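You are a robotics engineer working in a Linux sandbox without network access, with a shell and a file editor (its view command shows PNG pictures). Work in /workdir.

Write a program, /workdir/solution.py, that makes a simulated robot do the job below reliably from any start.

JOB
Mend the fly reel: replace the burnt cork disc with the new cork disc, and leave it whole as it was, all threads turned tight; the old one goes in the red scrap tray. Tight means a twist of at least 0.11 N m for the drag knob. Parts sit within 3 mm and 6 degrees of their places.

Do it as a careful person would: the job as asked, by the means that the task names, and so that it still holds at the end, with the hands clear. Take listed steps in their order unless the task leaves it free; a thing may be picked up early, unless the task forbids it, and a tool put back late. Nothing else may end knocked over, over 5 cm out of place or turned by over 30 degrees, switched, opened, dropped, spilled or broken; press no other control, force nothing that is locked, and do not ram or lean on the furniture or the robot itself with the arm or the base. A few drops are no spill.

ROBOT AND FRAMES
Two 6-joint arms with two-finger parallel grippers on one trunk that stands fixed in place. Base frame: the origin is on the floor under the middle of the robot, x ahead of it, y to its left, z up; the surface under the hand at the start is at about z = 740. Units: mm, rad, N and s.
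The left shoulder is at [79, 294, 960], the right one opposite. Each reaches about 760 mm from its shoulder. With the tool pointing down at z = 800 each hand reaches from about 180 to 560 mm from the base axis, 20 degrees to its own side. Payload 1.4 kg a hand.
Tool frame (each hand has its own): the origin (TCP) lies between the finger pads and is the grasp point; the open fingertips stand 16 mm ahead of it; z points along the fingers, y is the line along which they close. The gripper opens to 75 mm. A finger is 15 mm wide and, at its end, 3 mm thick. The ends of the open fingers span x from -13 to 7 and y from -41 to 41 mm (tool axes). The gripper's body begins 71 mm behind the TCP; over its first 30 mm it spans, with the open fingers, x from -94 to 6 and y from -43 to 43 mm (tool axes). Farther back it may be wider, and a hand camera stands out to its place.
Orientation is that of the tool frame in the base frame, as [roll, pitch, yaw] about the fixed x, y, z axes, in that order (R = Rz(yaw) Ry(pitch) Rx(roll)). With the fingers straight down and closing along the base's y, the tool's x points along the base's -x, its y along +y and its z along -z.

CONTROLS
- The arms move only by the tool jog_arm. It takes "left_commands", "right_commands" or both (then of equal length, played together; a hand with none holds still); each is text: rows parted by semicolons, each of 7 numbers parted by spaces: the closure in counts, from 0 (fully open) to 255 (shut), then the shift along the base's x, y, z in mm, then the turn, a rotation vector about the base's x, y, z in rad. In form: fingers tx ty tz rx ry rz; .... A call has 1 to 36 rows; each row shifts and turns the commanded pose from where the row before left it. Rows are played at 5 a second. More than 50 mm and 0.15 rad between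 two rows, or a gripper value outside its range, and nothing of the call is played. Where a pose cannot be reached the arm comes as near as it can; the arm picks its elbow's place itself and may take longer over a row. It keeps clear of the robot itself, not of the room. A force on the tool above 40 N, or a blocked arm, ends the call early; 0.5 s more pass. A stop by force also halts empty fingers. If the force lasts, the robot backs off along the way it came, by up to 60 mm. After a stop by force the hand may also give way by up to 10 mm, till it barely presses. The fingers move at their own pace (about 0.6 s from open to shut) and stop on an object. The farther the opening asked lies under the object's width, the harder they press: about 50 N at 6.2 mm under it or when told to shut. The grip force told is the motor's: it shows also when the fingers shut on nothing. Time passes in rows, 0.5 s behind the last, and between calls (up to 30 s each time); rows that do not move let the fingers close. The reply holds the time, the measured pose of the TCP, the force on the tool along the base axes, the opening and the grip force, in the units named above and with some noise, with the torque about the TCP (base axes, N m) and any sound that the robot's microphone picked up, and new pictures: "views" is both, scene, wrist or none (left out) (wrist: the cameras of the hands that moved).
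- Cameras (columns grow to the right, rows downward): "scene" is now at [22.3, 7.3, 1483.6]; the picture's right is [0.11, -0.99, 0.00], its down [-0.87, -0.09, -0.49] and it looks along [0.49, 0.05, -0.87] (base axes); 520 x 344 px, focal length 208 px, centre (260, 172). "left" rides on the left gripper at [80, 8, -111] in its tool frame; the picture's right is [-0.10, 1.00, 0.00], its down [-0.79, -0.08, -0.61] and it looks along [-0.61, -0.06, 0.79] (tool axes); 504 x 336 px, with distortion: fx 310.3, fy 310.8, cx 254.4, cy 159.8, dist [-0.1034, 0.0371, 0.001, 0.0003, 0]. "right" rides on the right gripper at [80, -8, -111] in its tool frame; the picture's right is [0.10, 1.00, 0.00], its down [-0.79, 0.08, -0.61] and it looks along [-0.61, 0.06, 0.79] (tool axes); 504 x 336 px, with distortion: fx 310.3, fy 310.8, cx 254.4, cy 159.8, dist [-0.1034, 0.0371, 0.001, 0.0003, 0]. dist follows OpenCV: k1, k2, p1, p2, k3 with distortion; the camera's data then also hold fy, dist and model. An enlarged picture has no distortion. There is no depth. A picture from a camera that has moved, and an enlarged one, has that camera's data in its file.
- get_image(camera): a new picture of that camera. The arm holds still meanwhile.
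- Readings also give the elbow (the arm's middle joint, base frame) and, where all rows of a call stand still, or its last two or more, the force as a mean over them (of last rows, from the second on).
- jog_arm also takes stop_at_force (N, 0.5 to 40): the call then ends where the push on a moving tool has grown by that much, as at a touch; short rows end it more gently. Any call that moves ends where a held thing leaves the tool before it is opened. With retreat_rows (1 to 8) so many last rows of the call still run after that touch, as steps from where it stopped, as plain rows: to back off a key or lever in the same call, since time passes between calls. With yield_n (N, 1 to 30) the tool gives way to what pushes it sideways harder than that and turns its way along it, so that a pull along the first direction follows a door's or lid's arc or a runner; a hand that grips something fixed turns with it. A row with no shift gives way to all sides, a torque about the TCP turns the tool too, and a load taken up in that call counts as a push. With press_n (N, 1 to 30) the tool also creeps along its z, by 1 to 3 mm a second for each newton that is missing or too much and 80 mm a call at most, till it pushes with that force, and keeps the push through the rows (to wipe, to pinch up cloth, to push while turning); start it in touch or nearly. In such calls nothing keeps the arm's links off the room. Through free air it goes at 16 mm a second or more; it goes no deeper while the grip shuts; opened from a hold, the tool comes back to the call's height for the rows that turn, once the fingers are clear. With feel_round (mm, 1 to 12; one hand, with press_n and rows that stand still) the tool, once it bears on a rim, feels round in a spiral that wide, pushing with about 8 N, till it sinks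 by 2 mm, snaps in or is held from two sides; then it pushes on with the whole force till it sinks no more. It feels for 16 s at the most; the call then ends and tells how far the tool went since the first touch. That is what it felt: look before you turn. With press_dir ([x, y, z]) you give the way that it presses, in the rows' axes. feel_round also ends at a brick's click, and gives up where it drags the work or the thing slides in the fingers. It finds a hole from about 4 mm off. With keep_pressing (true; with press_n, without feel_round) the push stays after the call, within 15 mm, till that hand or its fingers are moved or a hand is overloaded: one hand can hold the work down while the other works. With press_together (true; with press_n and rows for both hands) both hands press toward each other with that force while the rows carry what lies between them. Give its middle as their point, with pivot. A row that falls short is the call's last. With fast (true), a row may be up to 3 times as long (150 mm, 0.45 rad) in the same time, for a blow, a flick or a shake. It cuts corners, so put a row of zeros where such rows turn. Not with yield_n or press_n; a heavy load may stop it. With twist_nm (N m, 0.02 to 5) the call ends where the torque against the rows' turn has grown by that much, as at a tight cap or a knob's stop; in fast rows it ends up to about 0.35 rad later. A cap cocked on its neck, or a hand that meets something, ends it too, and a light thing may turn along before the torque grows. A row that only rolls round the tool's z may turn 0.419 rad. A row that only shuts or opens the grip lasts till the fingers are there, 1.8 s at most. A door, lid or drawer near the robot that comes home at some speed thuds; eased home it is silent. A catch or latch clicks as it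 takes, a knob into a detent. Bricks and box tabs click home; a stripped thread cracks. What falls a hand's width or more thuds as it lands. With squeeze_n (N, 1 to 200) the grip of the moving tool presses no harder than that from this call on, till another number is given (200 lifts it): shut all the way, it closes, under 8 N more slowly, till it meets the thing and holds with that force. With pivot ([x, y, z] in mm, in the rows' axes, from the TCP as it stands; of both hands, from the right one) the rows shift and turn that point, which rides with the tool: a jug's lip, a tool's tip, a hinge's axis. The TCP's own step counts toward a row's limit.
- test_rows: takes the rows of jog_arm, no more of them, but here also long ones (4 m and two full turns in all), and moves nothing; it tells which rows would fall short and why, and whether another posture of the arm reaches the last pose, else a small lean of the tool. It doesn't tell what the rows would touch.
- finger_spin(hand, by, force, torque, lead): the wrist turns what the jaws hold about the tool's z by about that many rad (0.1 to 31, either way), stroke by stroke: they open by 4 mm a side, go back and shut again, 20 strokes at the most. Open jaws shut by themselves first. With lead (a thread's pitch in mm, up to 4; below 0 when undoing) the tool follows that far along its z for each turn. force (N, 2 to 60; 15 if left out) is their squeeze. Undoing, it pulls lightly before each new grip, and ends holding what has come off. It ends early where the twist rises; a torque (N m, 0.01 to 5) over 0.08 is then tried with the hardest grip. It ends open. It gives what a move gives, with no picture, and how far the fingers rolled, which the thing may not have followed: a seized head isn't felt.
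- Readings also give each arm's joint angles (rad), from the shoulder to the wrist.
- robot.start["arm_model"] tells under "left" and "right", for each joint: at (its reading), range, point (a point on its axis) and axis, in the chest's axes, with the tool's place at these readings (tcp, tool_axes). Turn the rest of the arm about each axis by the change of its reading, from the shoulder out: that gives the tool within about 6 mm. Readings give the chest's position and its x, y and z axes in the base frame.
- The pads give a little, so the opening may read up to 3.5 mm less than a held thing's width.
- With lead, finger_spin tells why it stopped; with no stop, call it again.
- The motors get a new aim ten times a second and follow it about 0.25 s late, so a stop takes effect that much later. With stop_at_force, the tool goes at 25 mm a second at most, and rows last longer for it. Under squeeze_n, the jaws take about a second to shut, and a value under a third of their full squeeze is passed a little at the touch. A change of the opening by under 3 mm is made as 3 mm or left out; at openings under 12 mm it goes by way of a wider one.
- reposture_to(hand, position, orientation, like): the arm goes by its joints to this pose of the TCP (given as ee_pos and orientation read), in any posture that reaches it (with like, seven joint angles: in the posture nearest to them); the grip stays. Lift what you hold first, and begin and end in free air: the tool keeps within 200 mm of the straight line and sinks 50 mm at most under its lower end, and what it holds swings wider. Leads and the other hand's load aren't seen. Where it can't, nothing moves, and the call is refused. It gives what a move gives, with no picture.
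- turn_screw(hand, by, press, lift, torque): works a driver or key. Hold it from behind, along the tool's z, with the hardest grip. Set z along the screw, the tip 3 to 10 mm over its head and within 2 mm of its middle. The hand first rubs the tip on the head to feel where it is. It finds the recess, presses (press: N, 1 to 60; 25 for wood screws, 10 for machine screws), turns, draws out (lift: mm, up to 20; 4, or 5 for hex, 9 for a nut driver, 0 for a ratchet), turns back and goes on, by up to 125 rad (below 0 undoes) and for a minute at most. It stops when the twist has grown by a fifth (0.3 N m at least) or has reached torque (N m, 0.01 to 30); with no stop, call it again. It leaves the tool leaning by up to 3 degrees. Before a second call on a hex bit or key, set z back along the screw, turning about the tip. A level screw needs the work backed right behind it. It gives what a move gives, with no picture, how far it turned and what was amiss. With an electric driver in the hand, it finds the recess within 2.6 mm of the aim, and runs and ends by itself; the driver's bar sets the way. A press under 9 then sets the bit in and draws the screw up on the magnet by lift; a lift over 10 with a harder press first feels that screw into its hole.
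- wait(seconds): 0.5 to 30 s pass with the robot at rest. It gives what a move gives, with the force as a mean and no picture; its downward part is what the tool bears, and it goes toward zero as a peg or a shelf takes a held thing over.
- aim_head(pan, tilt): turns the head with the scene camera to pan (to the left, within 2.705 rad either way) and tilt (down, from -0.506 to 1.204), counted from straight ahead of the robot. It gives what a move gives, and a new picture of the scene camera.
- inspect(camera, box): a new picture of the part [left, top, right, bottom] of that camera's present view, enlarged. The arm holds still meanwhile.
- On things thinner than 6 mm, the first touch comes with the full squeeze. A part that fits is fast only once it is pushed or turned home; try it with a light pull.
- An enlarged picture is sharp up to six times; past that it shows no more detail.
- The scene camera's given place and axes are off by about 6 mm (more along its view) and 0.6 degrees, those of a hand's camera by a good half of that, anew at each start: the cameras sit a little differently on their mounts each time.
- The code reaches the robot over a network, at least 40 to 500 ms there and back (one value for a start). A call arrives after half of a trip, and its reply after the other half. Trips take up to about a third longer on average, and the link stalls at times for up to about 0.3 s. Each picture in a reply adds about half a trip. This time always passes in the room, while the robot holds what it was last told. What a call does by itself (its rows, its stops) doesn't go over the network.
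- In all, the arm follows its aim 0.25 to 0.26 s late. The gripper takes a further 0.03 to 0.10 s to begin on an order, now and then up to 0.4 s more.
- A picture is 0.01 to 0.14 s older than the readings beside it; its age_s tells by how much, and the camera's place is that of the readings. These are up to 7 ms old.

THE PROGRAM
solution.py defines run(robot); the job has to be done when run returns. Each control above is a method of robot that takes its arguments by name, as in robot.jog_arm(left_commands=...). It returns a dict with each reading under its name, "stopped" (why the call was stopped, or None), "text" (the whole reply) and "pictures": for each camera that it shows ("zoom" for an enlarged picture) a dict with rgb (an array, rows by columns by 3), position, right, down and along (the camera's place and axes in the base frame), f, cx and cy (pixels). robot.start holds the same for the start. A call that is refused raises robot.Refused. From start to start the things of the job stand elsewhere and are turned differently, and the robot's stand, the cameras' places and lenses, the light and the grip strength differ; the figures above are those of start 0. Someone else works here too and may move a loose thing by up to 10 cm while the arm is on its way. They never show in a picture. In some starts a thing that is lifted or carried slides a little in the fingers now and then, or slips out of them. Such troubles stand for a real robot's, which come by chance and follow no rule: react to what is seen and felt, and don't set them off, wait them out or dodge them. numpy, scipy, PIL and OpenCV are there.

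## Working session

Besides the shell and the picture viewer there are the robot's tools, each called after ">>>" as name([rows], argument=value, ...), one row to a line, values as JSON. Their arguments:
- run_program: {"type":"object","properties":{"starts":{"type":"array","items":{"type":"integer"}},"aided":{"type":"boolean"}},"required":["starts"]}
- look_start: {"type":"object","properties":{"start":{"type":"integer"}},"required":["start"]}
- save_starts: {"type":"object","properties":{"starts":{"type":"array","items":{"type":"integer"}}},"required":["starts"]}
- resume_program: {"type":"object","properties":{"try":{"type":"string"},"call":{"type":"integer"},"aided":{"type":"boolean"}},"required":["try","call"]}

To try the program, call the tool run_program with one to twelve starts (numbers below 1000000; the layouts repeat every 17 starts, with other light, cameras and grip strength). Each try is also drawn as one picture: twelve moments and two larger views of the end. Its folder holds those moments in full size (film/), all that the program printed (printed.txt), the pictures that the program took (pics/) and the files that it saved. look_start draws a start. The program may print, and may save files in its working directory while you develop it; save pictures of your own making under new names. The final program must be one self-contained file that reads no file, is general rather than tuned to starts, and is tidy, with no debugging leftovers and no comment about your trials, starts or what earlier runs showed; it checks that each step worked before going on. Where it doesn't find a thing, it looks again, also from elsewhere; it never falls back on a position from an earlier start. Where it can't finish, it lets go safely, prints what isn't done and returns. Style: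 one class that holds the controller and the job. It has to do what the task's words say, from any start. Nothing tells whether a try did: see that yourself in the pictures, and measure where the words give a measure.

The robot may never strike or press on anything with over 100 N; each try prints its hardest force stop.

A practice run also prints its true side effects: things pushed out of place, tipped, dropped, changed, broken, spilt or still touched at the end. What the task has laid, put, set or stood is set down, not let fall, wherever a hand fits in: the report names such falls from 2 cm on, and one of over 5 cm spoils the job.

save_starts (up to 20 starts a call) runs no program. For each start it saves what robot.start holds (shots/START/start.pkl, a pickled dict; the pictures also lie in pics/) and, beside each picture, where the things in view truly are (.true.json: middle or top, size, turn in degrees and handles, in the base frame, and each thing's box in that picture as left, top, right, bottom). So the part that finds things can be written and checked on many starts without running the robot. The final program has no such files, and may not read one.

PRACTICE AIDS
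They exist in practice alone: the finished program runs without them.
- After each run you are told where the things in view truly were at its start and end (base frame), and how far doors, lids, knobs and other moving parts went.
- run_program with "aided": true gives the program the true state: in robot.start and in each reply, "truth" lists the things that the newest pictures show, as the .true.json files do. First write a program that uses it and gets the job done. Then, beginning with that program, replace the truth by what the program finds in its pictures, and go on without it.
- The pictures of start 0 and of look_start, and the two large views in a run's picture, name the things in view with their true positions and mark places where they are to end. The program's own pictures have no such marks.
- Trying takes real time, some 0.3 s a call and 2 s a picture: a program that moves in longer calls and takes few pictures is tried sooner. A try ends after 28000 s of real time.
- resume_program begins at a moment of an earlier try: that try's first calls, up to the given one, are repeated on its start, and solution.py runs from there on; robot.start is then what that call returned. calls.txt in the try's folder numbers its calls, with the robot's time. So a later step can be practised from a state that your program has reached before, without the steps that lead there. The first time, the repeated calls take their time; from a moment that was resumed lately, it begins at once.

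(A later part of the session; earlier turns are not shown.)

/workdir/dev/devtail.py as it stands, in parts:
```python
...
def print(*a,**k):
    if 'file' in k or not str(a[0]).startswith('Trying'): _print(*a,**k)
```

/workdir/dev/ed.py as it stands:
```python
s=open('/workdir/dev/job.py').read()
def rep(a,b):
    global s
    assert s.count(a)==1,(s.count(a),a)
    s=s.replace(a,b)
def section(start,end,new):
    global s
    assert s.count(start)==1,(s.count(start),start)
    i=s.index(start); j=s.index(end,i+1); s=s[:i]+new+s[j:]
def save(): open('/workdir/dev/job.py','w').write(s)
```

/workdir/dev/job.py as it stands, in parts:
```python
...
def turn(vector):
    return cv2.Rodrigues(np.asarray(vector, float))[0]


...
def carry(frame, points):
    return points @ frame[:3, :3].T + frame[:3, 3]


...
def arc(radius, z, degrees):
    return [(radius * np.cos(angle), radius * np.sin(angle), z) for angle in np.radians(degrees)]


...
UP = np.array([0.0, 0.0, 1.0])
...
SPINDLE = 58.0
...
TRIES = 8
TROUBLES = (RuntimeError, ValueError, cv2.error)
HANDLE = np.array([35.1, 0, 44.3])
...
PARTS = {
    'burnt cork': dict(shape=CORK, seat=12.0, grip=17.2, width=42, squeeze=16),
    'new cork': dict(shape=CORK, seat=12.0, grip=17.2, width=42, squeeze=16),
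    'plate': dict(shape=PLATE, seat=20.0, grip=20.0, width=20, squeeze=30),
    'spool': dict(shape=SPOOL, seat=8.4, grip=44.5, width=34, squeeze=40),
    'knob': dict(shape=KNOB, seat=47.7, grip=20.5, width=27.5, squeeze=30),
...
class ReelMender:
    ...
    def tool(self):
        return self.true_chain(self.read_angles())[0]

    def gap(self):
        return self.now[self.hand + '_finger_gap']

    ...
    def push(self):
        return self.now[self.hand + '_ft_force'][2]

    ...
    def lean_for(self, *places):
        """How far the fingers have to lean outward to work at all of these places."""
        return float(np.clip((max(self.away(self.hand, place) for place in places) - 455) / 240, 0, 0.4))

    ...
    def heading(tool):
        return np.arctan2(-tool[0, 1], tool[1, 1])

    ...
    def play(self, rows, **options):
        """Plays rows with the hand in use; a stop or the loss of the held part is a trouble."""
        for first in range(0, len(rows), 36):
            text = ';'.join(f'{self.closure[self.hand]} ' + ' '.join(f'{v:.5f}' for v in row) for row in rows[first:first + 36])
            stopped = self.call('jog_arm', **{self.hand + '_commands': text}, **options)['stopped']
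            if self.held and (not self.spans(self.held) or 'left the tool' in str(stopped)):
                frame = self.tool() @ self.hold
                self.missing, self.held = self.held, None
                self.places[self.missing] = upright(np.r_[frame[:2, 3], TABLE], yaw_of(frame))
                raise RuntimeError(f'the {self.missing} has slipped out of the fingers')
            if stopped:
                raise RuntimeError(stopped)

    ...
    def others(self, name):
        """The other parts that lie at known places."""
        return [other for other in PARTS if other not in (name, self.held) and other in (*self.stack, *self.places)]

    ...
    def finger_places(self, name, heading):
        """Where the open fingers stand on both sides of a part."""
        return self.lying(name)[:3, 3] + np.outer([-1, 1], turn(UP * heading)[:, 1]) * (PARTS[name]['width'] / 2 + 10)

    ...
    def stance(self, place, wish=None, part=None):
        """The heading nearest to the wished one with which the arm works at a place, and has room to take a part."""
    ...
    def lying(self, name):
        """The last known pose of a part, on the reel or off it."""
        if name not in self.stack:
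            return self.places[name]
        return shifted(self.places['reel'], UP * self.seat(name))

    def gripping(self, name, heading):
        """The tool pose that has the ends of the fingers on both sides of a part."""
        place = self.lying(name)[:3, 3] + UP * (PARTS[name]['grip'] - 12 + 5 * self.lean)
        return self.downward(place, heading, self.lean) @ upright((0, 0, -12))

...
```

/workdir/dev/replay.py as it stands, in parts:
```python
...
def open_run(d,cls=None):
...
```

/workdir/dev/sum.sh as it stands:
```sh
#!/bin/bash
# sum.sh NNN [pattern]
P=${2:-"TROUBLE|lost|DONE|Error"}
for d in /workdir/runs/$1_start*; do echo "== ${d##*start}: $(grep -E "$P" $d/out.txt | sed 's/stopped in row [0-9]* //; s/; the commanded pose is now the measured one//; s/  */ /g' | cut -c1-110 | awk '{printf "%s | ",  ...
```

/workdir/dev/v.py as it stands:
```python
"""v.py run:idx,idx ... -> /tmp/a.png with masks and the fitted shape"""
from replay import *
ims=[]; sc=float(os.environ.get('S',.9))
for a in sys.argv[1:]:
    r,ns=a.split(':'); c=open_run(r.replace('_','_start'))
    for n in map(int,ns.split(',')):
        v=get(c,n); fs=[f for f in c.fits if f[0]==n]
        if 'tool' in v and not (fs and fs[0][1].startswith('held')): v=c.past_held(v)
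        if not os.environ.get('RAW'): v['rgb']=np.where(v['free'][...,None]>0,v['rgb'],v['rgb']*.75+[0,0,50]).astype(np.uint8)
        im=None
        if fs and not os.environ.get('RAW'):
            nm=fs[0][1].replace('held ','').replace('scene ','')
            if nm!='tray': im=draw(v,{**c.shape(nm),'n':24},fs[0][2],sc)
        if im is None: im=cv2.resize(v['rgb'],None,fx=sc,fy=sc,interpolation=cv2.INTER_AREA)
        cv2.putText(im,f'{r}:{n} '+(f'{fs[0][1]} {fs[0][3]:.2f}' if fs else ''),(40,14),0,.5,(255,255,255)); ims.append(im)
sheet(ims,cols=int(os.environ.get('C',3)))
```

>>> run_program(starts=[105,109,110,111,112,113,114,115], aided=true)

```text
start 105: the program ran to its end; ended at 1290 s after 610 calls; force stops 0; side effects: none; picture: runs/029_start105/film.png
truly, at the start (base frame, mm): reel frame middle [331.0, -2.0, 769.0], turned -62.0 degrees; new cork disc middle [348.0, 362.0, 760.0], turned -104.0 degrees; reel spool middle [325.0, -4.0, 771.0], turned -62.0 degrees; drag knob middle [325.0, -4.0, 797.0], turned -62.0 degrees; red scrap tray top [464.0, -193.0, 744.0], turned 116.0 degrees; scrap tray middle [464.0, -193.0, 751.0], turned -64.0 degrees; reel service board middle [399.0, 306.0, 750.0], turned -104.0 degrees; leaflet middle [670.0, 26.0, 873.0], turned -95.0 degrees
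truly, at the end (base frame, mm): reel frame middle [361.0, 17.0, 769.0], turned -49.0 degrees; reel spool middle [357.0, 14.0, 771.0], turned -50.0 degrees; drag knob middle [357.0, 13.0, 803.0], turned -45.0 degrees; burnt cork disc middle [463.0, -195.0, 748.0], turned 2.0 degrees; red scrap tray top [464.0, -193.0, 744.0], turned 116.0 degrees; reel service board middle [399.0, 306.0, 750.0], turned -104.0 degrees

start 109: the program ran to its end; ended at 1434 s after 666 calls; force stops 0; side effects: none; picture: runs/029_start109/film.png
truly, at the start (base frame, mm): reel frame middle [438.0, -51.0, 769.0], turned -82.0 degrees; new cork disc middle [406.0, 234.0, 760.0], turned -70.0 degrees; reel spool middle [432.0, -52.0, 771.0], turned -82.0 degrees; drag knob middle [432.0, -52.0, 797.0], turned -82.0 degrees; red scrap tray top [458.0, -217.0, 744.0], turned 98.0 degrees; scrap tray middle [458.0, -217.0, 751.0], turned -82.0 degrees; reel service board middle [479.0, 216.0, 750.0], turned -70.0 degrees
truly, at the end (base frame, mm): reel frame middle [410.0, -19.0, 769.0], turned -88.0 degrees; new cork disc middle [404.0, -19.0, 756.0], turned 145.0 degrees; reel spool middle [404.0, -19.0, 771.0], turned -88.0 degrees; drag knob middle [404.0, -19.0, 803.0], turned -68.0 degrees; burnt cork disc middle [458.0, -222.0, 748.0], turned -108.0 degrees; red scrap tray top [459.0, -221.0, 744.0], turned 98.0 degrees; scrap tray middle [459.0, -221.0, 751.0], turned -82.0 degrees; reel service board middle [479.0, 216.0, 750.0], turned -70.0 degrees

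start 110: the program ran to its end; ended at 885 s after 464 calls; force stops 0; side effects: none; picture: runs/029_start110/film.png
truly, at the start (base frame, mm): reel frame middle [443.0, 84.0, 769.0], turned -125.0 degrees; new cork disc middle [421.0, 332.0, 760.0], turned -84.0 degrees; reel spool middle [438.0, 87.0, 771.0], turned -125.0 degrees; drag knob middle [438.0, 87.0, 797.0], turned -125.0 degrees; red scrap tray top [514.0, -221.0, 744.0], turned 94.0 degrees; reel service board middle [487.0, 297.0, 750.0], turned -84.0 degrees; scrap tray middle [514.0, -221.0, 751.0], turned -86.0 degrees; leaflet middle [765.0, 132.0, 873.0], turned -84.0 degrees
truly, at the end (base frame, mm): reel frame middle [465.0, 5.0, 769.0], turned -154.0 degrees; new cork disc middle [421.0, 332.0, 760.0], turned -84.0 degrees; ratchet plate middle [468.0, 55.0, 750.0], turned -101.0 degrees; reel spool middle [382.0, -8.0, 764.0], turned -156.0 degrees; drag knob middle [357.0, 169.0, 749.0], turned -116.0 degrees; burnt cork disc middle [437.0, -4.0, 763.0], turned -140.0 degrees; red scrap tray top [514.0, -221.0, 744.0], turned 94.0 degrees; reel service board middle [487.0, 297.0, 750.0], turned -84.0 degrees
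Stopped because something is in the way of the fingers. Not done: lay the burnt cork in the tray; put on the new cork; put on the plate; put on the spool; put on the knob; tighten the knob.

start 111: the program ran to its end; ended at 1368 s after 642 calls; force stops 0; side effects: none; picture: runs/029_start111/film.png
truly, at the start (base frame, mm): reel frame middle [321.0, 7.0, 769.0], turned -74.0 degrees; new cork disc middle [358.0, 289.0, 760.0], turned -79.0 degrees; reel spool middle [315.0, 6.0, 771.0], turned -74.0 degrees; drag knob middle [315.0, 6.0, 797.0], turned -74.0 degrees; reel service board middle [427.0, 260.0, 750.0], turned -79.0 degrees; scrap tray middle [413.0, -186.0, 751.0], turned -65.0 degrees; leaflet middle [666.0, 14.0, 873.0], turned -88.0 degrees
truly, at the end (base frame, mm): reel frame middle [317.0, 8.0, 769.0], turned -73.0 degrees; reel spool middle [311.0, 7.0, 771.0], turned -74.0 degrees; drag knob middle [311.0, 6.0, 803.0], turned -77.0 degrees; burnt cork disc middle [415.0, -187.0, 748.0], turned -118.0 degrees; red scrap tray top [413.0, -186.0, 744.0], turned 114.0 degrees; reel service board middle [427.0, 259.0, 750.0], turned -79.0 degrees; scrap tray middle [413.0, -186.0, 751.0], turned -66.0 degrees

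start 112: the program ran to its end; ended at 1219 s after 659 calls; force stops 0; side effects: none; picture: runs/029_start112/film.png
truly, at the start (base frame, mm): reel frame middle [459.0, -54.0, 769.0], turned -109.0 degrees; new cork disc middle [361.0, 289.0, 760.0], turned -99.0 degrees; reel spool middle [453.0, -52.0, 771.0], turned -109.0 degrees; drag knob middle [453.0, -52.0, 797.0], turned -109.0 degrees; red scrap tray top [474.0, -254.0, 744.0], turned 117.0 degrees; scrap tray middle [474.0, -254.0, 751.0], turned -63.0 degrees; reel service board middle [416.0, 238.0, 750.0], turned -99.0 degrees; leaflet middle [661.0, -51.0, 873.0], turned -90.0 degrees
truly, at the end (base frame, mm): reel frame middle [462.0, -60.0, 769.0], turned -110.0 degrees; new cork disc middle [457.0, -58.0, 756.0], turned -70.0 degrees; reel spool middle [457.0, -58.0, 771.0], turned -110.0 degrees; drag knob middle [456.0, -58.0, 803.0], turned -101.0 degrees; burnt cork disc middle [473.0, -256.0, 748.0], turned -132.0 degrees; red scrap tray top [474.0, -255.0, 744.0], turned 117.0 degrees; reel service board middle [416.0, 238.0, 750.0], turned -99.0 degrees; scrap tray middle [474.0, -255.0, 751.0], turned -63.0 degrees

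start 113: the program ran to its end; ended at 1153 s after 613 calls; force stops 0; side effects: none; picture: runs/029_start113/film.png
truly, at the start (base frame, mm): reel frame middle [343.0, -14.0, 769.0], turned -115.0 degrees; new cork disc middle [355.0, 232.0, 760.0], turned -92.0 degrees; reel spool middle [338.0, -11.0, 771.0], turned -115.0 degrees; drag knob middle [338.0, -11.0, 797.0], turned -115.0 degrees; red scrap tray top [453.0, -364.0, 744.0], turned 59.0 degrees; reel service board middle [415.0, 187.0, 750.0], turned -92.0 degrees; scrap tray middle [453.0, -364.0, 751.0], turned -121.0 degrees; leaflet middle [671.0, -43.0, 873.0], turned -83.0 degrees
truly, at the end (base frame, mm): reel frame middle [324.0, -26.0, 769.0], turned -93.0 degrees; new cork disc middle [318.0, -26.0, 756.0], turned -141.0 degrees; ratchet plate middle [318.0, -26.0, 766.0], turned -74.0 degrees; reel spool middle [318.0, -25.0, 771.0], turned -93.0 degrees; drag knob middle [318.0, -26.0, 803.0], turned -95.0 degrees; burnt cork disc middle [455.0, -367.0, 748.0], turned -115.0 degrees; red scrap tray top [453.0, -364.0, 744.0], turned 59.0 degrees; scrap tray middle [453.0, -364.0, 751.0], turned -121.0 degrees; reel service board middle [415.0, 187.0, 750.0], turned -92.0 degrees

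start 114: the program ran to its end; ended at 1462 s after 923 calls; force stops 0; side effects: none; picture: runs/029_start114/film.png
truly, at the start (base frame, mm): reel frame middle [383.0, -69.0, 769.0], turned -96.0 degrees; new cork disc middle [370.0, 172.0, 760.0], turned -101.0 degrees; reel spool middle [377.0, -69.0, 771.0], turned -96.0 degrees; drag knob middle [377.0, -69.0, 797.0], turned -96.0 degrees; red scrap tray top [482.0, -337.0, 744.0], turned 99.0 degrees; scrap tray middle [482.0, -337.0, 751.0], turned -81.0 degrees; reel service board middle [423.0, 119.0, 750.0], turned -101.0 degrees; leaflet middle [718.0, -108.0, 873.0], turned -92.0 degrees
truly, at the end (base frame, mm): reel frame middle [376.0, -74.0, 769.0], turned -89.0 degrees; new cork disc middle [370.0, -75.0, 756.0], turned 113.0 degrees; ratchet plate middle [472.0, -340.0, 750.0], turned 115.0 degrees; reel spool middle [399.0, -161.0, 764.0], turned -91.0 degrees; drag knob middle [321.0, -182.0, 749.0], turned -96.0 degrees; burnt cork disc middle [386.0, -111.0, 764.0], turned 174.0 degrees; red scrap tray top [482.0, -338.0, 744.0], turned 99.0 degrees; scrap tray middle [482.0, -338.0, 751.0], turned -81.0 degrees
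Stopped because the plate is not to be seen. Not done: put on the plate; put on the spool; put on the knob; tighten the knob.

start 115: the program ran to its end; ended at 1377 s after 735 calls; force stops 0; side effects: none; picture: runs/029_start115/film.png
truly, at the start (base frame, mm): reel frame middle [417.0, -59.0, 769.0], turned -101.0 degrees; new cork disc middle [408.0, 263.0, 760.0], turned -90.0 degrees; reel spool middle [412.0, -58.0, 771.0], turned -101.0 degrees; drag knob middle [412.0, -58.0, 797.0], turned -101.0 degrees; red scrap tray top [506.0, -217.0, 744.0], turned 110.0 degrees; scrap tray middle [506.0, -217.0, 751.0], turned -70.0 degrees; reel service board middle [469.0, 221.0, 750.0], turned -90.0 degrees; leaflet middle [707.0, -62.0, 873.0], turned -88.0 degrees
truly, at the end (base frame, mm): reel frame middle [414.0, -64.0, 769.0], turned -99.0 degrees; new cork disc middle [408.0, 263.0, 760.0], turned -90.0 degrees; ratchet plate middle [365.0, -78.0, 764.0], turned -105.0 degrees; reel spool middle [305.0, 14.0, 762.0], turned -95.0 degrees; drag knob middle [315.0, -144.0, 749.0], turned -98.0 degrees; burnt cork disc middle [409.0, -63.0, 756.0], turned -99.0 degrees; red scrap tray top [506.0, -217.0, 744.0], turned 110.0 degrees; reel service board middle [469.0, 221.0, 750.0], turned -90.0 degrees
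Stopped because the plate is not to be seen. Not done: take off the plate; lay the burnt cork in the tray; put on the new cork; put on the plate; put on the spool; put on the knob; tighten the knob.
```

```bash
cd /workdir && dev/sum.sh 029 "DROP|DONE|TROUBLE|LEANING" | sed 's/RuntimeError//g; s/has slipped out of the fingers/slip/g; s/something is in the way of the fingers/INWAY/g' | cut -c1-900; grep -n -A45 "DROP burnt" runs/029_start114/out.txt | cut -c1-150 | head -70
```

```text
== 105: 241 DROP spool r 52 z 782.0 tilt 29 | 242 TROUBLE ('the spool slip') | 260 LEANING spool 0.68 [395.37 -16.21 786.68] [ 28.72 117.24] | 323 DROP burnt cork r 35 z 748.0 tilt 0 | 324 TROUBLE ('the burnt cork slip') | 335 TROUBLE ('INWAY') | 346 TROUBLE ('INWAY') | 357 TROUBLE ('INWAY') | 371 TROUBLE ('INWAY') | 433 DROP new cork r 43 z 748.0 tilt 0 | 434 TROUBLE ('the new cork slip') | 573 TROUBLE ('the spool slip') | 608 DONE | 
== 109: 260 DROP spool r 15 z 786.0 tilt 30 | 261 TROUBLE ('the spool slip') | 281 LEANING spool 0.63 [417.29 -45.88 789.92] [ 29.73 -74.17] | 348 DROP burnt cork r 45 z 748.0 tilt 0 | 349 TROUBLE ('the burnt cork slip') | 365 TROUBLE ('the burnt cork is no longer where it was') | 458 DROP new cork r 26 z 761.0 tilt 42 | 459 TROUBLE ('the new cork slip') | 479 LEANING new cork 0.72 [417.71 -42.92 757.36] [ 39.8 -14.45] | 664 DONE | 
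== 110: 262 DROP spool r 87 z 764.0 tilt 3 | 263 TROUBLE ('the spool slip') | 283 DROP plate r 35 z 758.0 tilt 27 | 284 TROUBLE ('the plate slip') | 308 DROP burnt cork r 32 z 763.0 tilt 54 | 309 TROUBLE ('the burnt cork slip') | 328 LEANING burnt cork 0.81 [423.29 55.11 758.15] [ 51.67 -135.3 ] | 336 TROUBLE ('INWAY') | 356 LEANING burnt cork 0.85 [423.7 54.55 758.46] [ 52. -135.28] | 365 TROUBLE ('INWAY') | 385 LEANING burnt cork 0.59 [433.31 114.14 733.91] [26.11 -3.47] | 393 TROUBLE ('INWAY') | 418 TROUBLE ('the burnt cork is no longer where it was') | 427 TROUBLE ('INWAY') | 436 TROUBLE ('INWAY') | 461 TROUBLE ('INWAY') | 
== 111: 234 DROP spool r 51 z 782.0 tilt 29 | 235 TROUBLE ('the spool slip') | 253 LEANING spool 0.75 [356.45 50.95 787.75] [ 28.5 -82.36] | 289 DROP plate r 62 z 748.0 tilt 7 | 290 TROUBLE ('the plate slip') | 320 DROP burnt cork r 52 z 749.0 tilt 8 | 321 TROUBLE ('the burnt cork slip') | 374 DROP new cork r 36 z 762.0 tilt 46 | 375 TROUBLE ('the new cork slip') | 396 LEANING new cork 0.68 [320.35 47.71 760.01] [44.34 -3.05] | 532 TROUBLE ('the spool slip') | 554 LEANING spool 0.63 [312.52 6.41 796.61] [ 9.05 26.95] | 640 DONE | 
== 112: 247 DROP spool r 37 z 774.0 tilt 16 | 248 TROUBLE ('the spool slip') | 268 LEANING spool 0.76 [392.36 -38.12 778.8 ] [ 17.55 -22.16] | 333 DROP burnt cork r 53 z 748.0 tilt 10 | 334 TROUBLE ('the burnt cork slip') | 411 DROP new cork r 21 z 753.0 tilt 14 | 412 TROUBLE ('the new cork slip') | 426 TROUBLE ('the new cork is no longer where it was') | 442 TROUBLE ('the new cork is no longer where it was') | 505 TROUBLE ('the new cork does not slide down the spindle') | 657 DONE | 
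== 113: 239 DROP spool r 77 z 781.0 tilt 30 | 240 TROUBLE ('the spool slip') | 258 LEANING spool 0.71 [383.95 -87.1 786.51] [ 29.89 116.74] | 288 TROUBLE ('the plate slip') | 311 DROP plate r 38 z 750.0 tilt 0 | 312 TROUBLE ('the plate slip') | 336 DROP burnt cork r 53 z 745.0 tilt 176 | 337 TROUBLE ('the burnt cork slip') | 353 TROUBLE ('INWAY') | 363 TROUBLE ('INWAY') | 426 DROP new cork r 37 z 748.0 tilt 0 | 427 TROUBLE ('the new cork slip') | 452 TROUBLE ('INWAY') | 611 DONE | 
== 114: 244 DROP spool r 85 z 764.0 tilt 3 | 245 TROUBLE ('the spool slip') | 267 DROP plate r 9 z 750.0 tilt 180 | 268 TROUBLE ('the plate slip') | 291 LEANING plate 0.47 [342.5 -42.42 755.63] [12.82 43.26] | 336 TROUBLE ('the plate is not to be seen') | 376 DROP burnt cork r 8 z 765.0 tilt 111 | 377 TROUBLE ('the burnt cork slip') | 398 LEANING burnt cork 0.62 [336.61 -33.16 746.22] [ 23.91 -57.28] | 486 DROP new cork r 23 z 747.0 tilt 171 | 487 TROUBLE ('the new cork slip') | 613 TROUBLE ('the plate is not to be seen') | 663 TROUBLE ('the plate is not to be seen') | 720 TROUBLE ('the plate is not to be seen') | 777 TROUBLE ('the plate is not to be seen') | 806 TROUBLE ('the plate is not to be seen') | 835 TROUBLE ('the plate is not to be seen') | 892 TROUBLE ('the plate is not to be seen') | 921 TROUBLE ('the plate is not to be seen') | 
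== 115: 240 DROP spool r 57 z 777.0 tilt 22 | 241 TROUBLE ('the spool slip') | 259 LEANING spool 0.72 [356.85 -43.15 784.77] [ 21.95 -10.32] | 302 DROP plate r 37 z 764.0 tilt 56 | 303 TROUBLE ('the plate slip') | 321 LEANING plate 0.49 [469.39 -88.91 763.61] [ 53.87 174.36] | 366 TROUBLE ('the plate is not to be seen') | 384 LEANING plate 0.43 [373.26 -69.84 754.89] [ 45.79 118.9 ] | 437 TROUBLE ('the plate is not to be seen') | 455 LEANING plate 0.43 [412.58 -55.49 761.68] [22.35 19.21] | 500 TROUBLE ('the plate is not to be seen') | 518 LEANING plate 0.46 [451.57 -56.38 787.66] [ 42.76 178.23] | 571 TROUBLE ('the plate is not to be seen') | 589 LEANING plate 0.51 [451.32 -58.72 788.45] [ 44.28 175.16] | 597 TROUBLE ('the fingers have missed the plate') | 617 LEANING plate 0.48 [472.36 -87.26 759.93] [ 52.24 175.3 ] | 670 TROUBLE ('the plate is not to be seen') | 688 LEANING plate 0.43
206:376 DROP burnt cork r 8 z 765.0 tilt 111
207-377 TROUBLE RuntimeError('the burnt cork has slipped out of the fingers')
208-379   lost burnt cork [371.78 -83.49 740.  ] [369.02 -77.64 740.95]
209-380    truth [('burnt cork disc', [392.0, -95.0, 765.0], 149.0, 111)]
210-382   see reel 0.5 [369.42 -77.43 740.4 ] [-0.02  0.05] -92.8 in tool [-0.05  1.3  95.64]
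211-384   see burnt cork 0.25 [380.65 -78.67 744.06] [-0.01 -0.  ] -93.6 in tool [-9.6  -3.5  91.71]
212-386   see burnt cork 0.43 [400.59 -85.51 746.12] [-0.  0.] -93.6 in tool [ -63.16 -101.27  140.56]
213-388   see burnt cork 0.45 [ 348.89 -106.14  745.51] [0. 0.] -93.6 in tool [-13.46  70.83 147.39]
214-390   see burnt cork 0.4 [388.34 -75.96 741.88] [-0. -0.] -93.6 in tool [-156.28   -1.33  147.97]
215-392   see burnt cork 0.37 [384.09 -86.39 761.64] [ 0. -0.] -93.6 in tool [ 11.21 -10.04 129.63]
216-398    LEANING burnt cork 0.62 [336.61 -33.16 746.22] [ 23.91 -57.28]
217-398    truth [('reel frame', [382.0, -72.0, 769.0], -93.0, 0), ('burnt cork disc', [392.0, -95.0, 765.0], 149.0, 111)]
218-404 gripped t 718.7 [335.14 -29.33 759.43] [ -0.15  20.51 122.95] F [-0.3, 1.0, 0.8] T [0.02, 0.05, -0.02] gap 38.7 14.9
219-406    free place burnt cork [ 317.5 -272.5  740. ] 64.95813455957791
220-406 LAY burnt cork [ 317.5 -272.5  740. ]
221-408   see held burnt cork 0.52 [ 314.74 -269.79  808.98] [0.17 0.43] -21.8 in tool [-3.3   0.89 20.98]
222-409    down 45 [ 0.48  0.11 46.25] [-0.8, 0.7, 1.0]
223-410    down 25 [ 1.55  0.21 25.41] [-0.6, -0.1, 1.0]
224-411    down 10 [-0.45  0.36 10.12] [-0.8, 0.2, 0.5]
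225-413 pressed t 741.3 [ 315.96 -276.85  757.42] [  0.72  -4.26 103.69] F [-0.1, 0.3, 0.5] T [-0.02, 0.02, 0.0] gap 38.7 14.7
226-417   see burnt cork 0.63 [ 316.62 -275.28  735.39] [0.02 0.  ] -21.6 in tool [ 0.57 -0.1  47.38]
227-417    truth [('burnt cork disc', [392.0, -95.0, 765.0], 149.0, 112)]
228-417 PICK burnt cork right
229-420   see burnt cork 0.73 [ 322.95 -279.27  730.98] [-0. -0.] -21.6 in tool [ -4.76  -5.92 101.41]
230-420    heading [4.51 4.51] 0
231-423   see burnt cork 0.62 [ 321.4  -278.78  736.32] [-0.01 -0.  ] -21.6 in tool [ 1.77  1.56 31.85]
232-429   see burnt cork 0.68 [ 321.65 -277.58  736.6 ] [-0. -0.] -21.6 in tool [-1.05  1.91 19.03]
233-435   see burnt cork 0.69 [ 321.76 -276.66  736.24] [ 0. -0.] -21.6 in tool [-1.    1.9  19.04]
234-441   see burnt cork 0.67 [ 321.94 -276.06  735.81] [ 0.   -0.01] -21.6 in tool [-0.94  1.7  19.08]
235-447   see burnt cork 0.67 [ 321.9  -275.87  735.47] [-0. -0.] -21.6 in tool [-0.85  1.6  18.95]
236-448 gripped t 789.0 [ 321.89 -275.02  754.26] [ 0.01 -0.03  4.27] F [-2.4, -3.2, 21.1] T [0.02, 0.08, -0.03] gap 39.4 14.5
237-451    truth [('reel frame', [382.0, -72.0, 769.0], -93.0, 0), ('burnt cork disc', [392.0, -95.0, 765.0], 149.0, 112)]
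238-452   see held burnt cork 0.48 [ 321.35 -275.1   808.94] [ 0.39 -0.08] -21.9 in tool [ 0.01  0.54 18.97]
239-454   see tray 0.71 [ 475. -345.  740.] [0. 0.] 96.0 in tool [ 1.51 -2.73 93.39]
240-454 LAY burnt cork [ 475. -345.  744.]
241-456   see held burnt cork 0.55 [ 478.66 -345.5   805.46] [ 0.16 -0.02] -31.9 in tool [-3.38  0.99 23.04]
242-457    down 45 [-1.26 -0.77 43.52] [0.5, -0.2, 0.2]
243-458    down 25 [ 1.14 -0.29 27.65] [-0.8, -0.4, 0.4]
244-459    down 10 [-0.05 -0.55 11.54] [-0.3, -0.7, 0.3]
245-461 pressed t 813.8 [ 469.87 -345.19  760.13] [-0.01  0.53 -5.54] F [-1.8, 0.2, 1.0] T [-0.04, 0.01, -0.01] gap 39.3 13.4
246-465   see burnt cork 0.57 [ 469.2  -345.78  740.65] [-0.    0.01] -31.7 in tool [-0.96 -1.17 42.61]
247-465    truth [('burnt cork disc', [392.0, -95.0, 765.0], 149.0, 112)]
248-467 PICK new cork left
249-470   see new cork 0.94 [359.1 168.4 752.4] [-0. -0.] 0.0 in tool [ 3.46 -1.31 80.42]
250-470    heading [-23.74 -23.74] 0
251-472   see new cork 0.95 [359.31 167.54 752.36] [-0.03 -0.01] 0.0 in tool [ 2.63 -0.67 36.05]
```

```bash
cd /workdir && grep -n -A42 "DROP burnt" runs/029_start105/out.txt | cut -c1-140 | grep -v "truth \[\]" | head -46; cd dev; python3 v.py 029_105:331,342,353,366 029_113:349,360 2>&1 | tail -n 3
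```

```text
181:323 DROP burnt cork r 35 z 748.0 tilt 0
182-324 TROUBLE RuntimeError('the burnt cork has slipped out of the fingers')
183-326   lost burnt cork [351.82 -29.35 740.  ] [329.73  -1.62 740.85]
184-327    truth [('burnt cork disc', [345.0, -34.0, 748.0], -65.0, 0)]
185-329   see burnt cork 0.89 [351.53 -29.22 744.12] [-0.  0.] -65.1 in tool [ 1.04  0.26 90.93]
186-329 PICK burnt cork right
187-332   see burnt cork 0.86 [351.46 -28.23 742.95] [-0.01 -0.  ] -65.1 in tool [ 1.45  0.72 93.27]
188-332    heading [43.   88.83] 0
189-335 TROUBLE RuntimeError('something is in the way of the fingers')
190-338 PICK burnt cork right
191-341   see burnt cork 0.88 [351.41 -29.1  744.36] [-0.01 -0.  ] -65.1 in tool [ 2.37 -1.86 91.15]
192-341    heading [42.91 -8.65] 0
193-343   see burnt cork 0.89 [350.94 -28.68 743.73] [-0.03 -0.01] -65.1 in tool [-0.89  0.32 36.6 ]
194-346 TROUBLE RuntimeError('something is in the way of the fingers')
195-349 PICK burnt cork right
196-352   see burnt cork 0.87 [352.44 -26.08 744.8 ] [-0.  0.] -65.1 in tool [-2.56 -0.46 89.93]
197-352    heading [ 43.13 -31.36] 2.7
198-354   see burnt cork 0.81 [352.72 -26.77 743.96] [-0.02  0.01] -65.1 in tool [-2.24  1.04 36.56]
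199-357 TROUBLE RuntimeError('something is in the way of the fingers')
200-359 PICK burnt cork right
201-362   see burnt cork 0.82 [372.64 -21.03 745.25] [-0.  0.] -65.1 in tool [-19.1   -9.49  91.48]
202-364   see burnt cork 0.89 [374.64 -21.47 743.98] [-0.01  0.  ] -65.1 in tool [-0.53 -3.22 91.3 ]
203-364    heading [ 41.52 104.54] 0
204-366   see burnt cork 0.94 [373.05 -19.86 744.34] [ 0.01 -0.03] -65.1 in tool [-2.75  1.22 36.48]
205-368   see burnt cork 0.93 [373.09 -20.14 744.19] [ 0.02 -0.03] -65.1 in tool [-0.71  0.   36.2 ]
206-371 TROUBLE RuntimeError('something is in the way of the fingers')
207-374 PICK burnt cork right
208-377   see burnt cork 0.88 [377.17 -20.   744.24] [-0.01  0.  ] -65.1 in tool [-3.04 -3.68 90.71]
209-377    heading [ 41.44 -33.05] 0
210-379   see burnt cork 0.73 [376.45 -19.48 744.19] [-0.01  0.  ] -65.1 in tool [-0.1   0.73 36.44]
211-382   see burnt cork 0.75 [378.69 -17.02 744.11] [-0.01  0.  ] -65.1 in tool [-0.11  4.13 17.75]
212-385   see burnt cork 0.75 [381.   -14.99 744.14] [-0.01 -0.  ] -65.1 in tool [-0.89  4.19 16.94]
213-388   see burnt cork 0.77 [385.17 -12.91 744.21] [-0.03 -0.  ] -65.1 in tool [-1.61  3.97 17.25]
214-390   see burnt cork 0.77 [388.48 -10.6  744.06] [-0.02  0.01] -65.1 in tool [-2.24  3.8  18.05]
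215-391 gripped t 856.5 [385.75 -11.34 761.67] [  0.18  -0.08 -32.83] F [-0.1, 0.6, 0.3] T [-0.04, -0.04, -0.01] gap 40.5 11.1
216-394    truth [('reel frame', [357.0, 5.0, 769.0], -38.0, 0), ('burnt cork disc', [381.0, -18.0, 814.0], -45.0, 0)]
217-395   see held burnt cork 0.92 [387.33 -12.33 809.89] [-0.17 -0.02] -65.0 in tool [-2.43 -0.12 17.79]
218-397   see tray 0.72 [ 470. -190.  740.] [0. 0.] 114.0 in tool [-1.11 -5.7  91.85]
219-397 LAY burnt cork [ 470. -190.  744.]
220-399   see held burnt cork 0.89 [ 471.74 -189.64  810.98] [-0.28 -0.08] -16.9 in tool [-2.87 -0.04 18.47]
221-400    down 45 [ 0.28 -0.89 45.39] [-1.2, -0.2, 0.6]
222-401    down 25 [-1.2  -0.89 23.49] [-1.5, 0.5, 0.7]
223-402    down 10 [0.92 0.15 9.95] [1.2, 0.0, 0.6]
    e=c.log[n]; p=dict(list(e[3]['pictures'].values())[0]); p['rgb']=np.array(Image.open(p['file']).convert('RGB'))
                       ~~~~~~~~~~~~~~~~~~~~~~~~~~~~~~~^^^
IndexError: list index out of range
```

```bash
cd /workdir/dev; S=0.8 python3 v.py 029_105:332,343,354,368,382,390 2>&1 | tail -n 3; cat > /tmp/l.py <<'EOF'
from replay import *
c=open_run(sys.argv[1].replace('_','_start'))
for e in c.log[int(sys.argv[2]):int(sys.argv[3])]:
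    o=e[3]; st=e[4]; h=st['hand']
    if e[1]=='jog_arm':
        c.hand=h; c.offsets=st['offsets']; c.shift=st['shift']; c.now=o
        T=c.tool(); print(e[0],np.round(T[:3,3],1),round(np.degrees(c.heading(T))),o[h+'_ft_force'],o[h+'_torque'],o[h+'_finger_gap'])
EOF
PYTHONPATH=.:$PYTHONPATH python3 /tmp/l.py 029_105 329 372
```

```text
330 [352.3 -29.  835.1] 43 [-0.9, -0.3, -0.4] [0.04, -0.01, 0.01] 53.7
331 [352.7 -28.5 836.5] 43 [0.4, -0.1, -0.4] [0.05, -0.01, -0.04] 53.7
333 [356.5 -28.  793.3] 89 [1.4, -0.3, 4.4] [0.1, 0.1, -0.01] 53.7
334 [356.1 -28.  792.8] 89 [0.3, -1.8, 8.9] [0.22, 0.22, 0.0] 53.7
335 [355.2 -28.6 793.6] 89 [-0.9, -1.4, 0.6] [-0.04, 0.02, 0.01] 53.7
336 [355.2 -28.2 793.2] 89 [-0.9, -1.3, 1.0] [-0.07, 0.0, 0.0] 65.6
337 [353.3 -30.6 826.1] 89 [-0.4, -0.6, -0.9] [0.02, -0.07, -0.03] 65.6
338 [355.2 -26.9 835.5] 89 [0.2, 0.0, -0.5] [0.0, 0.03, 0.03] 65.6
339 [355.1 -27.6 837.6] 89 [-0.4, -0.6, 0.0] [0.02, 0.02, 0.03] 56.8
340 [351.3 -26.5 835.5] 43 [-0.3, 0.6, -0.5] [-0.02, 0.03, 0.01] 56.8
342 [350.4 -29.  780.4] -9 [0.6, -0.3, -0.6] [-0.03, 0.01, -0.01] 56.8
344 [352.4 -27.1 772.5] -9 [-0.8, -0.3, 5.3] [0.1, -0.15, -0.02] 56.4
345 [352.2 -26.6 772.4] -8 [-1.6, -1.1, 8.7] [0.26, -0.28, -0.04] 56.4
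346 [351.  -24.8 773.1] -9 [-0.3, -1.1, 0.6] [-0.06, 0.1, 0.01] 56.8
347 [350.9 -24.7 773.1] -9 [-0.6, -1.3, 0.8] [-0.03, 0.04, 0.01] 68.7
348 [351.8 -24.6 828.2] -9 [1.6, 1.5, -0.8] [-0.04, 0.0, 0.01] 68.7
349 [350.8 -24.9 834. ] -9 [-0.2, -0.8, -0.9] [0.02, -0.01, 0.03] 68.7
350 [351.7 -23.8 837. ] -9 [0.1, 0.5, -0.7] [0.0, 0.02, 0.02] 56.8
351 [351.3 -28.1 834.7] 43 [-1.9, -1.9, 0.3] [-0.01, 0.0, -0.06] 56.8
353 [350.7 -26.3 780.7] -31 [1.0, -0.4, -0.3] [0.0, -0.01, 0.01] 56.8
355 [351.4 -26.1 779.7] -31 [-0.6, -0.7, 7.6] [0.1, -0.22, -0.02] 56.4
356 [357.8 -21.8 773.2] -32 [-2.3, -2.9, 12.0] [0.05, -0.28, -0.03] 56.4
357 [357.4 -15.3 775. ] -32 [-1.1, -1.0, 0.4] [-0.03, 0.0, -0.01] 56.8
358 [358.  -14.8 775.2] -32 [-1.7, -1.2, 0.1] [-0.06, 0.02, 0.01] 68.7
359 [361.4 -12.2 830.1] -32 [1.0, -0.4, -1.0] [0.03, -0.01, 0.05] 68.7
360 [362.4 -11.8 830.5] -32 [1.5, 1.4, -0.7] [-0.02, 0.0, -0.01] 56.8
361 [352.6 -26.9 836.9] 43 [-0.7, -0.5, -0.4] [-0.01, 0.03, -0.02] 56.8
363 [372.1 -20.2 834.8] 42 [-1.6, -1.3, 1.9] [-0.05, 0.03, -0.06] 56.8
365 [375.4 -21.9 780.6] 104 [1.1, 0.0, 0.0] [0.01, -0.01, -0.01] 56.8
367 [373.8 -20.6 780.5] 105 [-1.0, -0.1, 0.5] [0.01, -0.03, -0.01] 56.8
369 [375.3 -18.5 775.3] 105 [-1.0, -0.9, 5.2] [0.2, -0.05, 0.0] 56.4
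370 [381.9 -17.  772.7] 104 [-1.3, -0.7, 8.2] [0.22, -0.13, 0.0] 56.4
371 [381.1 -18.9 774.3] 104 [-1.7, -1.3, 0.2] [-0.03, -0.05, 0.01] 56.8
```

View /tmp/a.png

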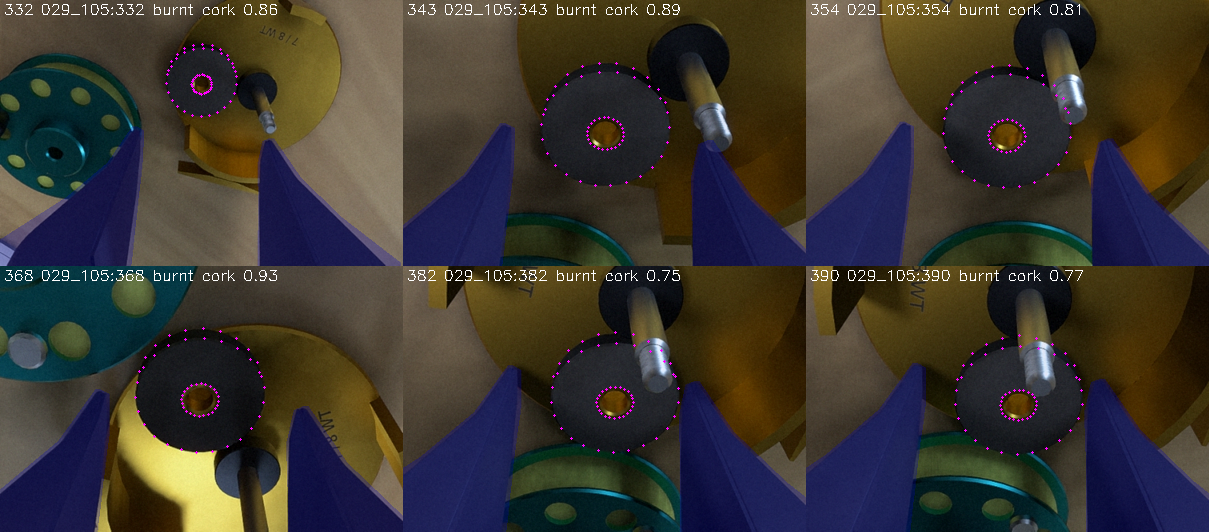

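```bash
cd /workdir && cat > /tmp/p3.py <<'EOF'
import ed
ed.section('''    def finger_places(self, name, heading):''','''    def stance(''','''    def fingertips(self, name, heading):
        """Where the tips of the open fingers stand on both sides of a part."""
        return carry(self.gripping(name, heading), np.array([(0, side * (PARTS[name]['width'] / 2 + 10), 16) for side in (-1, 1)]))

    def crowding(self, name, heading):
        """How much room the open fingers lack at a part; the higher a thing is, the farther ahead they meet it."""
        things, posts = ([name], []) if name in self.stack else ([name, 'reel', 'tray', *self.others(name)], list(self.snags))
        for thing in things:
            posts += [(*carry(self.lying(thing), np.array(top)), radius) for *top, radius in POSTS[thing]]
        posts = np.array(posts)
        ahead, aside, over = ((posts[:, :3] - self.fingertips(name, heading)[:, None]) @ turn(UP * heading)).T
        lack = 10 + posts[:, 3:] - np.hypot(ahead - np.clip(ahead, 0, over), aside)
        return lack[over > 0].max(initial=0)

''')
ed.rep('''            self.snags.extend(self.finger_places(name, heading))
''','''            self.snags += [(x, y, z + 5, 1) for x, y, z in self.fingertips(name, heading)]
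''')
ed.rep('''TRAY_RIM = np.array([(x, y, 22) for x in range(-55, 56, 10) for y in range(-45, 46, 10) if abs(x) == 55 or abs(y) == 45])
''','')
ed.rep(''''reel': 56, 'tray': 66}
''',''''reel': 56, 'tray': 66}

# What can stand in the way of the fingers, as upright posts (x, y, top, radius).
POSTS = {name: [(x, y, high, radius) for x, y, radius, _, high in part['shape']['solids']] for name, part in PARTS.items()}
POSTS['reel'] = ([(0, 0, 12, 14), (0, 0, SPINDLE, 4)] + [(x, 60, 30, 3) for x in range(-35, 36, 10)]
                 + [(*top, 3) for top in arc(50, 34, [*range(50, 131, 10), 260, 270, 280])])
POSTS['tray'] = [(x, y, 22, 1) for x in range(-55, 56, 10) for y in range(-45, 46, 10) if abs(x) == 55 or abs(y) == 45]
''')
ed.save()
EOF
cd dev && PYTHONPATH=.:$PYTHONPATH python3 /tmp/p3.py && cat replay.py | head -30 && cat > /tmp/t5.py <<'EOF'
from replay import *
import glob
# replay the heading choice at each logged pick
for run in sys.argv[1:]:
    c=open_run(run.replace('_','_start'))
    L=open(f"/workdir/runs/{run.replace('_','_start')}/out.txt").read().split('\n'); name=None; out=[]
    for l in L:
        w=l.split()
        if len(w)>1 and w[1]=='PICK': name=' '.join(w[2:-1])
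        if len(w)>1 and w[1]=='heading':
            n=int(w[0]); st=c.log[n+1][4]; c.hand=st['hand']; c.offsets=st['offsets']; c.shift=st['shift']; c.stack=list(st['stack']); c.places=dict(st['places']); c.held=None; c.now=c.log[n+1][3]; c.lean=0; c.snags=[]; c.rise=6 if name=='knob' else 0
            wish,old=np.radians([float(x) for x in l[l.index('[')+1:l.index(']')].split()])
            c.lean=c.lean_for(c.lying(name)[:3,3]); h=c.stance(c.lying(name)[:3,3],wish,name)
            out.append(f'{n} {name[:6]} w{np.degrees(wish):.0f} old{np.degrees(old):.0f}({c.crowding(name,old):.0f}) new{np.degrees(h):.0f}({c.crowding(name,h):.0f})' if abs(h-old)>0.02 or c.crowding(name,old)>0.5 else '.')
    print(run,' '.join(out))
EOF
PYTHONPATH=.:$PYTHONPATH python3 /tmp/t5.py 029_105 029_109 029_110 029_111 029_112 029_113
```

```text
"""dev-only: rebuild views of a run offline; free-dimension fits with Core-style shapes"""
import sys,glob,pickle,os
sys.path.insert(0,'/workdir/dev')
import job
from job import *
Core=ReelMender
from PIL import Image
from scipy.optimize import least_squares
np.set_printoptions(precision=2,suppress=True,linewidth=200)
class Fake: pass
def open_run(d,cls=None):
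    d=d if d[0]=='/' else '/workdir/runs/'+d; log,fits=pickle.load(open(d+'/log.pkl','rb'))
    files=sorted(f for f in glob.glob(d+'/pics/*.png') if not os.path.basename(f).startswith('000'))
    files.sort(key=lambda f:int(os.path.basename(f).split('_')[0])); k=0
    for c,p in log[0][3]['pictures'].items():
        if os.path.exists(f'{d}/pics/000_{c}.png'): p['rgb']=np.array(Image.open(f'{d}/pics/000_{c}.png').convert('RGB'))
    for e in log[1:]:
        for c,p in (e[3].get('pictures') or {}).items():
            p['file']=files[k] if k<len(files) else None; k+=1
    r=Fake(); r.start=log[0][3]; c=(cls or ReelMender)(r); c.log=log; c.fits=fits; c.dir=d
    c.p=c.seen=c.show=c.tr=lambda *a,**k:None
    c.truth={}
    for e in log:
        for t in e[3].get('truth') or []: c.truth.setdefault(t['name'],t)
    return c
def get(c,n):
    """view of log entry n, with the controller's state of that time"""
    e=c.log[n]; p=dict(list(e[3]['pictures'].values())[0]); p['rgb']=np.array(Image.open(p['file']).convert('RGB'))
    c.now=[x[3] for x in c.log[:n+1] if 'left_ee_pos' in x[3]][-1]
    for k,x in e[4].items(): setattr(c,k,x.copy() if isinstance(x,(dict,list)) else x)
029_105 . . . . 332 burnt  w43 old89(10) new140(4) 341 burnt  w43 old-9(12) new140(4) 352 burnt  w43 old-31(10) new14(8) 364 burnt  w42 old105(11) new87(6) 377 burnt  w41 old-33(12) new93(5) . 441 new co w-44 old-50(8) new-119(0) . . . .
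029_109 . . . . 357 burnt  w27 old50(11) new-70(4) 370 burnt  w30 old30(1) new36(0) . . 507 new co w45 old102(0) new-13(0) . . .
029_110 . . . . 413 burnt  w-28 old-5(10) new-34(10) 424 burnt  w-29 old-29(11) new-35(10) 433 burnt  w-29 old-52(9) new-35(10) 442 burnt  w-29 old-6(12) new-35(9)
029_111 . . . . 329 burnt  w43 old55(3) new60(2) . . . . . . .
029_112 . . . . 342 burnt  w25 old25(1) new30(0) . . 423 new co w34 old-6(6) new-23(0) 435 new co w34 old-29(0) new5(0) 448 new co w34 old11(4) new-0(0) . . . .
029_113 . . . . . 348 burnt  w32 old-31(23) new107(0) . 368 burnt  w33 old-53(7) new107(0) . 435 new co w-44 old-44(8) new-95(0) 459 new co w52 old92(0) new86(0) 498 plate w41 old47(9) new98(5) . .
```

```bash
cd /workdir && grep -v '#DEV' dev/job.py | awk 'length>120' | wc -l; awk 'length>120 && !/#DEV/ {print NR": "$0}' dev/job.py; python3 -m pyflakes dev/job.py 2>&1 | head; python3 - <<'EOF'
import re
s=''.join(l for l in open('/workdir/dev/job.py') if '#DEV' not in l)
for n in set(re.findall(r'def (\w+)',s))|set(re.findall(r'^([A-Z_]+) =',s,re.M)):
    if len(re.findall(r'\b'+n+r'\b',s))<2: print('unused',n)
EOF
```

```text
28
107: POSTS = {name: [(x, y, high, radius) for x, y, radius, _, high in part['shape']['solids']] for name, part in PARTS.items()}
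252:             text = ';'.join(f'{self.closure[self.hand]} ' + ' '.join(f'{v:.5f}' for v in row) for row in rows[first:first + 36])
278:         count = 2 + int(1.4 * max(norm(way) / step, norm(turn_of(tool[:3, :3] @ here[:3, :3].T)) / 0.12, abs(last - first)[5] / 0.13))
395:             points = np.array(arc(radius + 1, low, range(0, 360, 15)) + arc(radius + 1, high, range(0, 360, 15))) + [x, y, 0]
479:                 layers.append(np.pad(cv2.GaussianBlur(cv2.dilate(layer, np.ones((3, 3))), (0, 0), 1.5) * view['free'], 1))
509:         """Gives how far off an edge is from each point in view, if there is one, how the pose moves it, and which these are."""
523:         peak = (across >= np.roll(across, 1, 1)) & (across > np.roll(across, -1, 1)) & (across > np.maximum(2 * along, 2.5))
542:                 step = np.linalg.solve(jacobian.T @ (jacobian * weight[:, None]) + prior, jacobian.T @ (weight * miss) - prior @ moved)
552:             u, v = np.clip(self.project(view, carry(turned, patch)), 0, np.array(view['free'].shape[::-1]) - 1).astype(int).T
575:             whole['solids'] = whole['solids'] + [(x, y, r, low + seat, high + seat) for x, y, r, low, high in shape['solids']]
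641:             out = np.maximum(abs(x * np.cos(angle) + y * np.sin(angle)) - 55, abs(y * np.cos(angle) - x * np.sin(angle)) - 45)
642:             votes = cv2.filter2D(patch, -1, ((out < 0) - 1.0 * ((out > 2) & (out < 12))) / (out < 0).sum(), borderType=cv2.BORDER_CONSTANT)
647:         """Looks for a thing near a guess or its last known place with the hand's camera; gives the view with its pose, or None."""
655:             found, quality = max((found, quality), self.fit(view, name, guess, doubt, turned=True, **options), key=lambda fit: fit[1])
688:         _, labels, sizes, _ = cv2.connectedComponentsWithStats(1 - cv2.morphologyEx(table, cv2.MORPH_CLOSE, np.ones((2, 2))))
702:                     trials += [self.search(view, shape, upright(GRID[i, j] + UP * level, angle), 14 * CELL) for angle in turns]
703:         taken = [frame for other, frame in self.places.items() if other in PARTS and other != name and other not in self.stack]
722:         """Finds a thing anywhere on the table: with the head's camera from several angles, else with the hands' cameras."""
753:         cost = norm(GRID - self.places['reel'][:3, 3], axis=2) + 1.5 * np.clip(need + 20 - room, 0, None) + 20 * np.clip(need - room, 0, None)
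785:                 block = np.c_[np.c_[np.cross(axes, reel[:3, 3] - points), axes].T, np.eye(6, 3), -np.eye(6)[:, [0, 1, 5]]]
787:                 misses.append(weight * np.r_[first[:2, 3] - reel[:2, 3], TABLE - reel[2, 3], np.cross(reel[:3, 2], UP)[:2],
838:         return carry(self.gripping(name, heading), np.array([(0, side * (PARTS[name]['width'] / 2 + 10), 16) for side in (-1, 1)]))
842:         things, posts = ([name], []) if name in self.stack else ([name, 'reel', 'tray', *self.others(name)], list(self.snags))
867:         """Goes to where a thing was last seen, follows it till it is in the middle of the view, and tells if it is there."""
1065:         found, quality = self.refine([view], self.shape('reel'), self.places['reel'], (1, 1, 0.3, 1e-4, 1e-4, 0.02), (10, 8, 6, 4, 3, 2), 0.04)
1107:         fits = [self.refine([view], part['shape'], shifted(reel, reel[:3, 2] * (part['seat'] + rise)), (play, play, 3, 1e-4, 1e-4, 1e-4))
1143:         """Turns the knob by one stroke of the wrist; the push holds the reel on the table, and keeps it near its home."""
1199:         if max(self.away(hand, self.lying(thing)[:3, 3]) for thing in (name, goal)) > REACH and self.nearest(name) != self.nearest(goal):
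python3.13: No module named pyflakes
unused run
unused __init__
```

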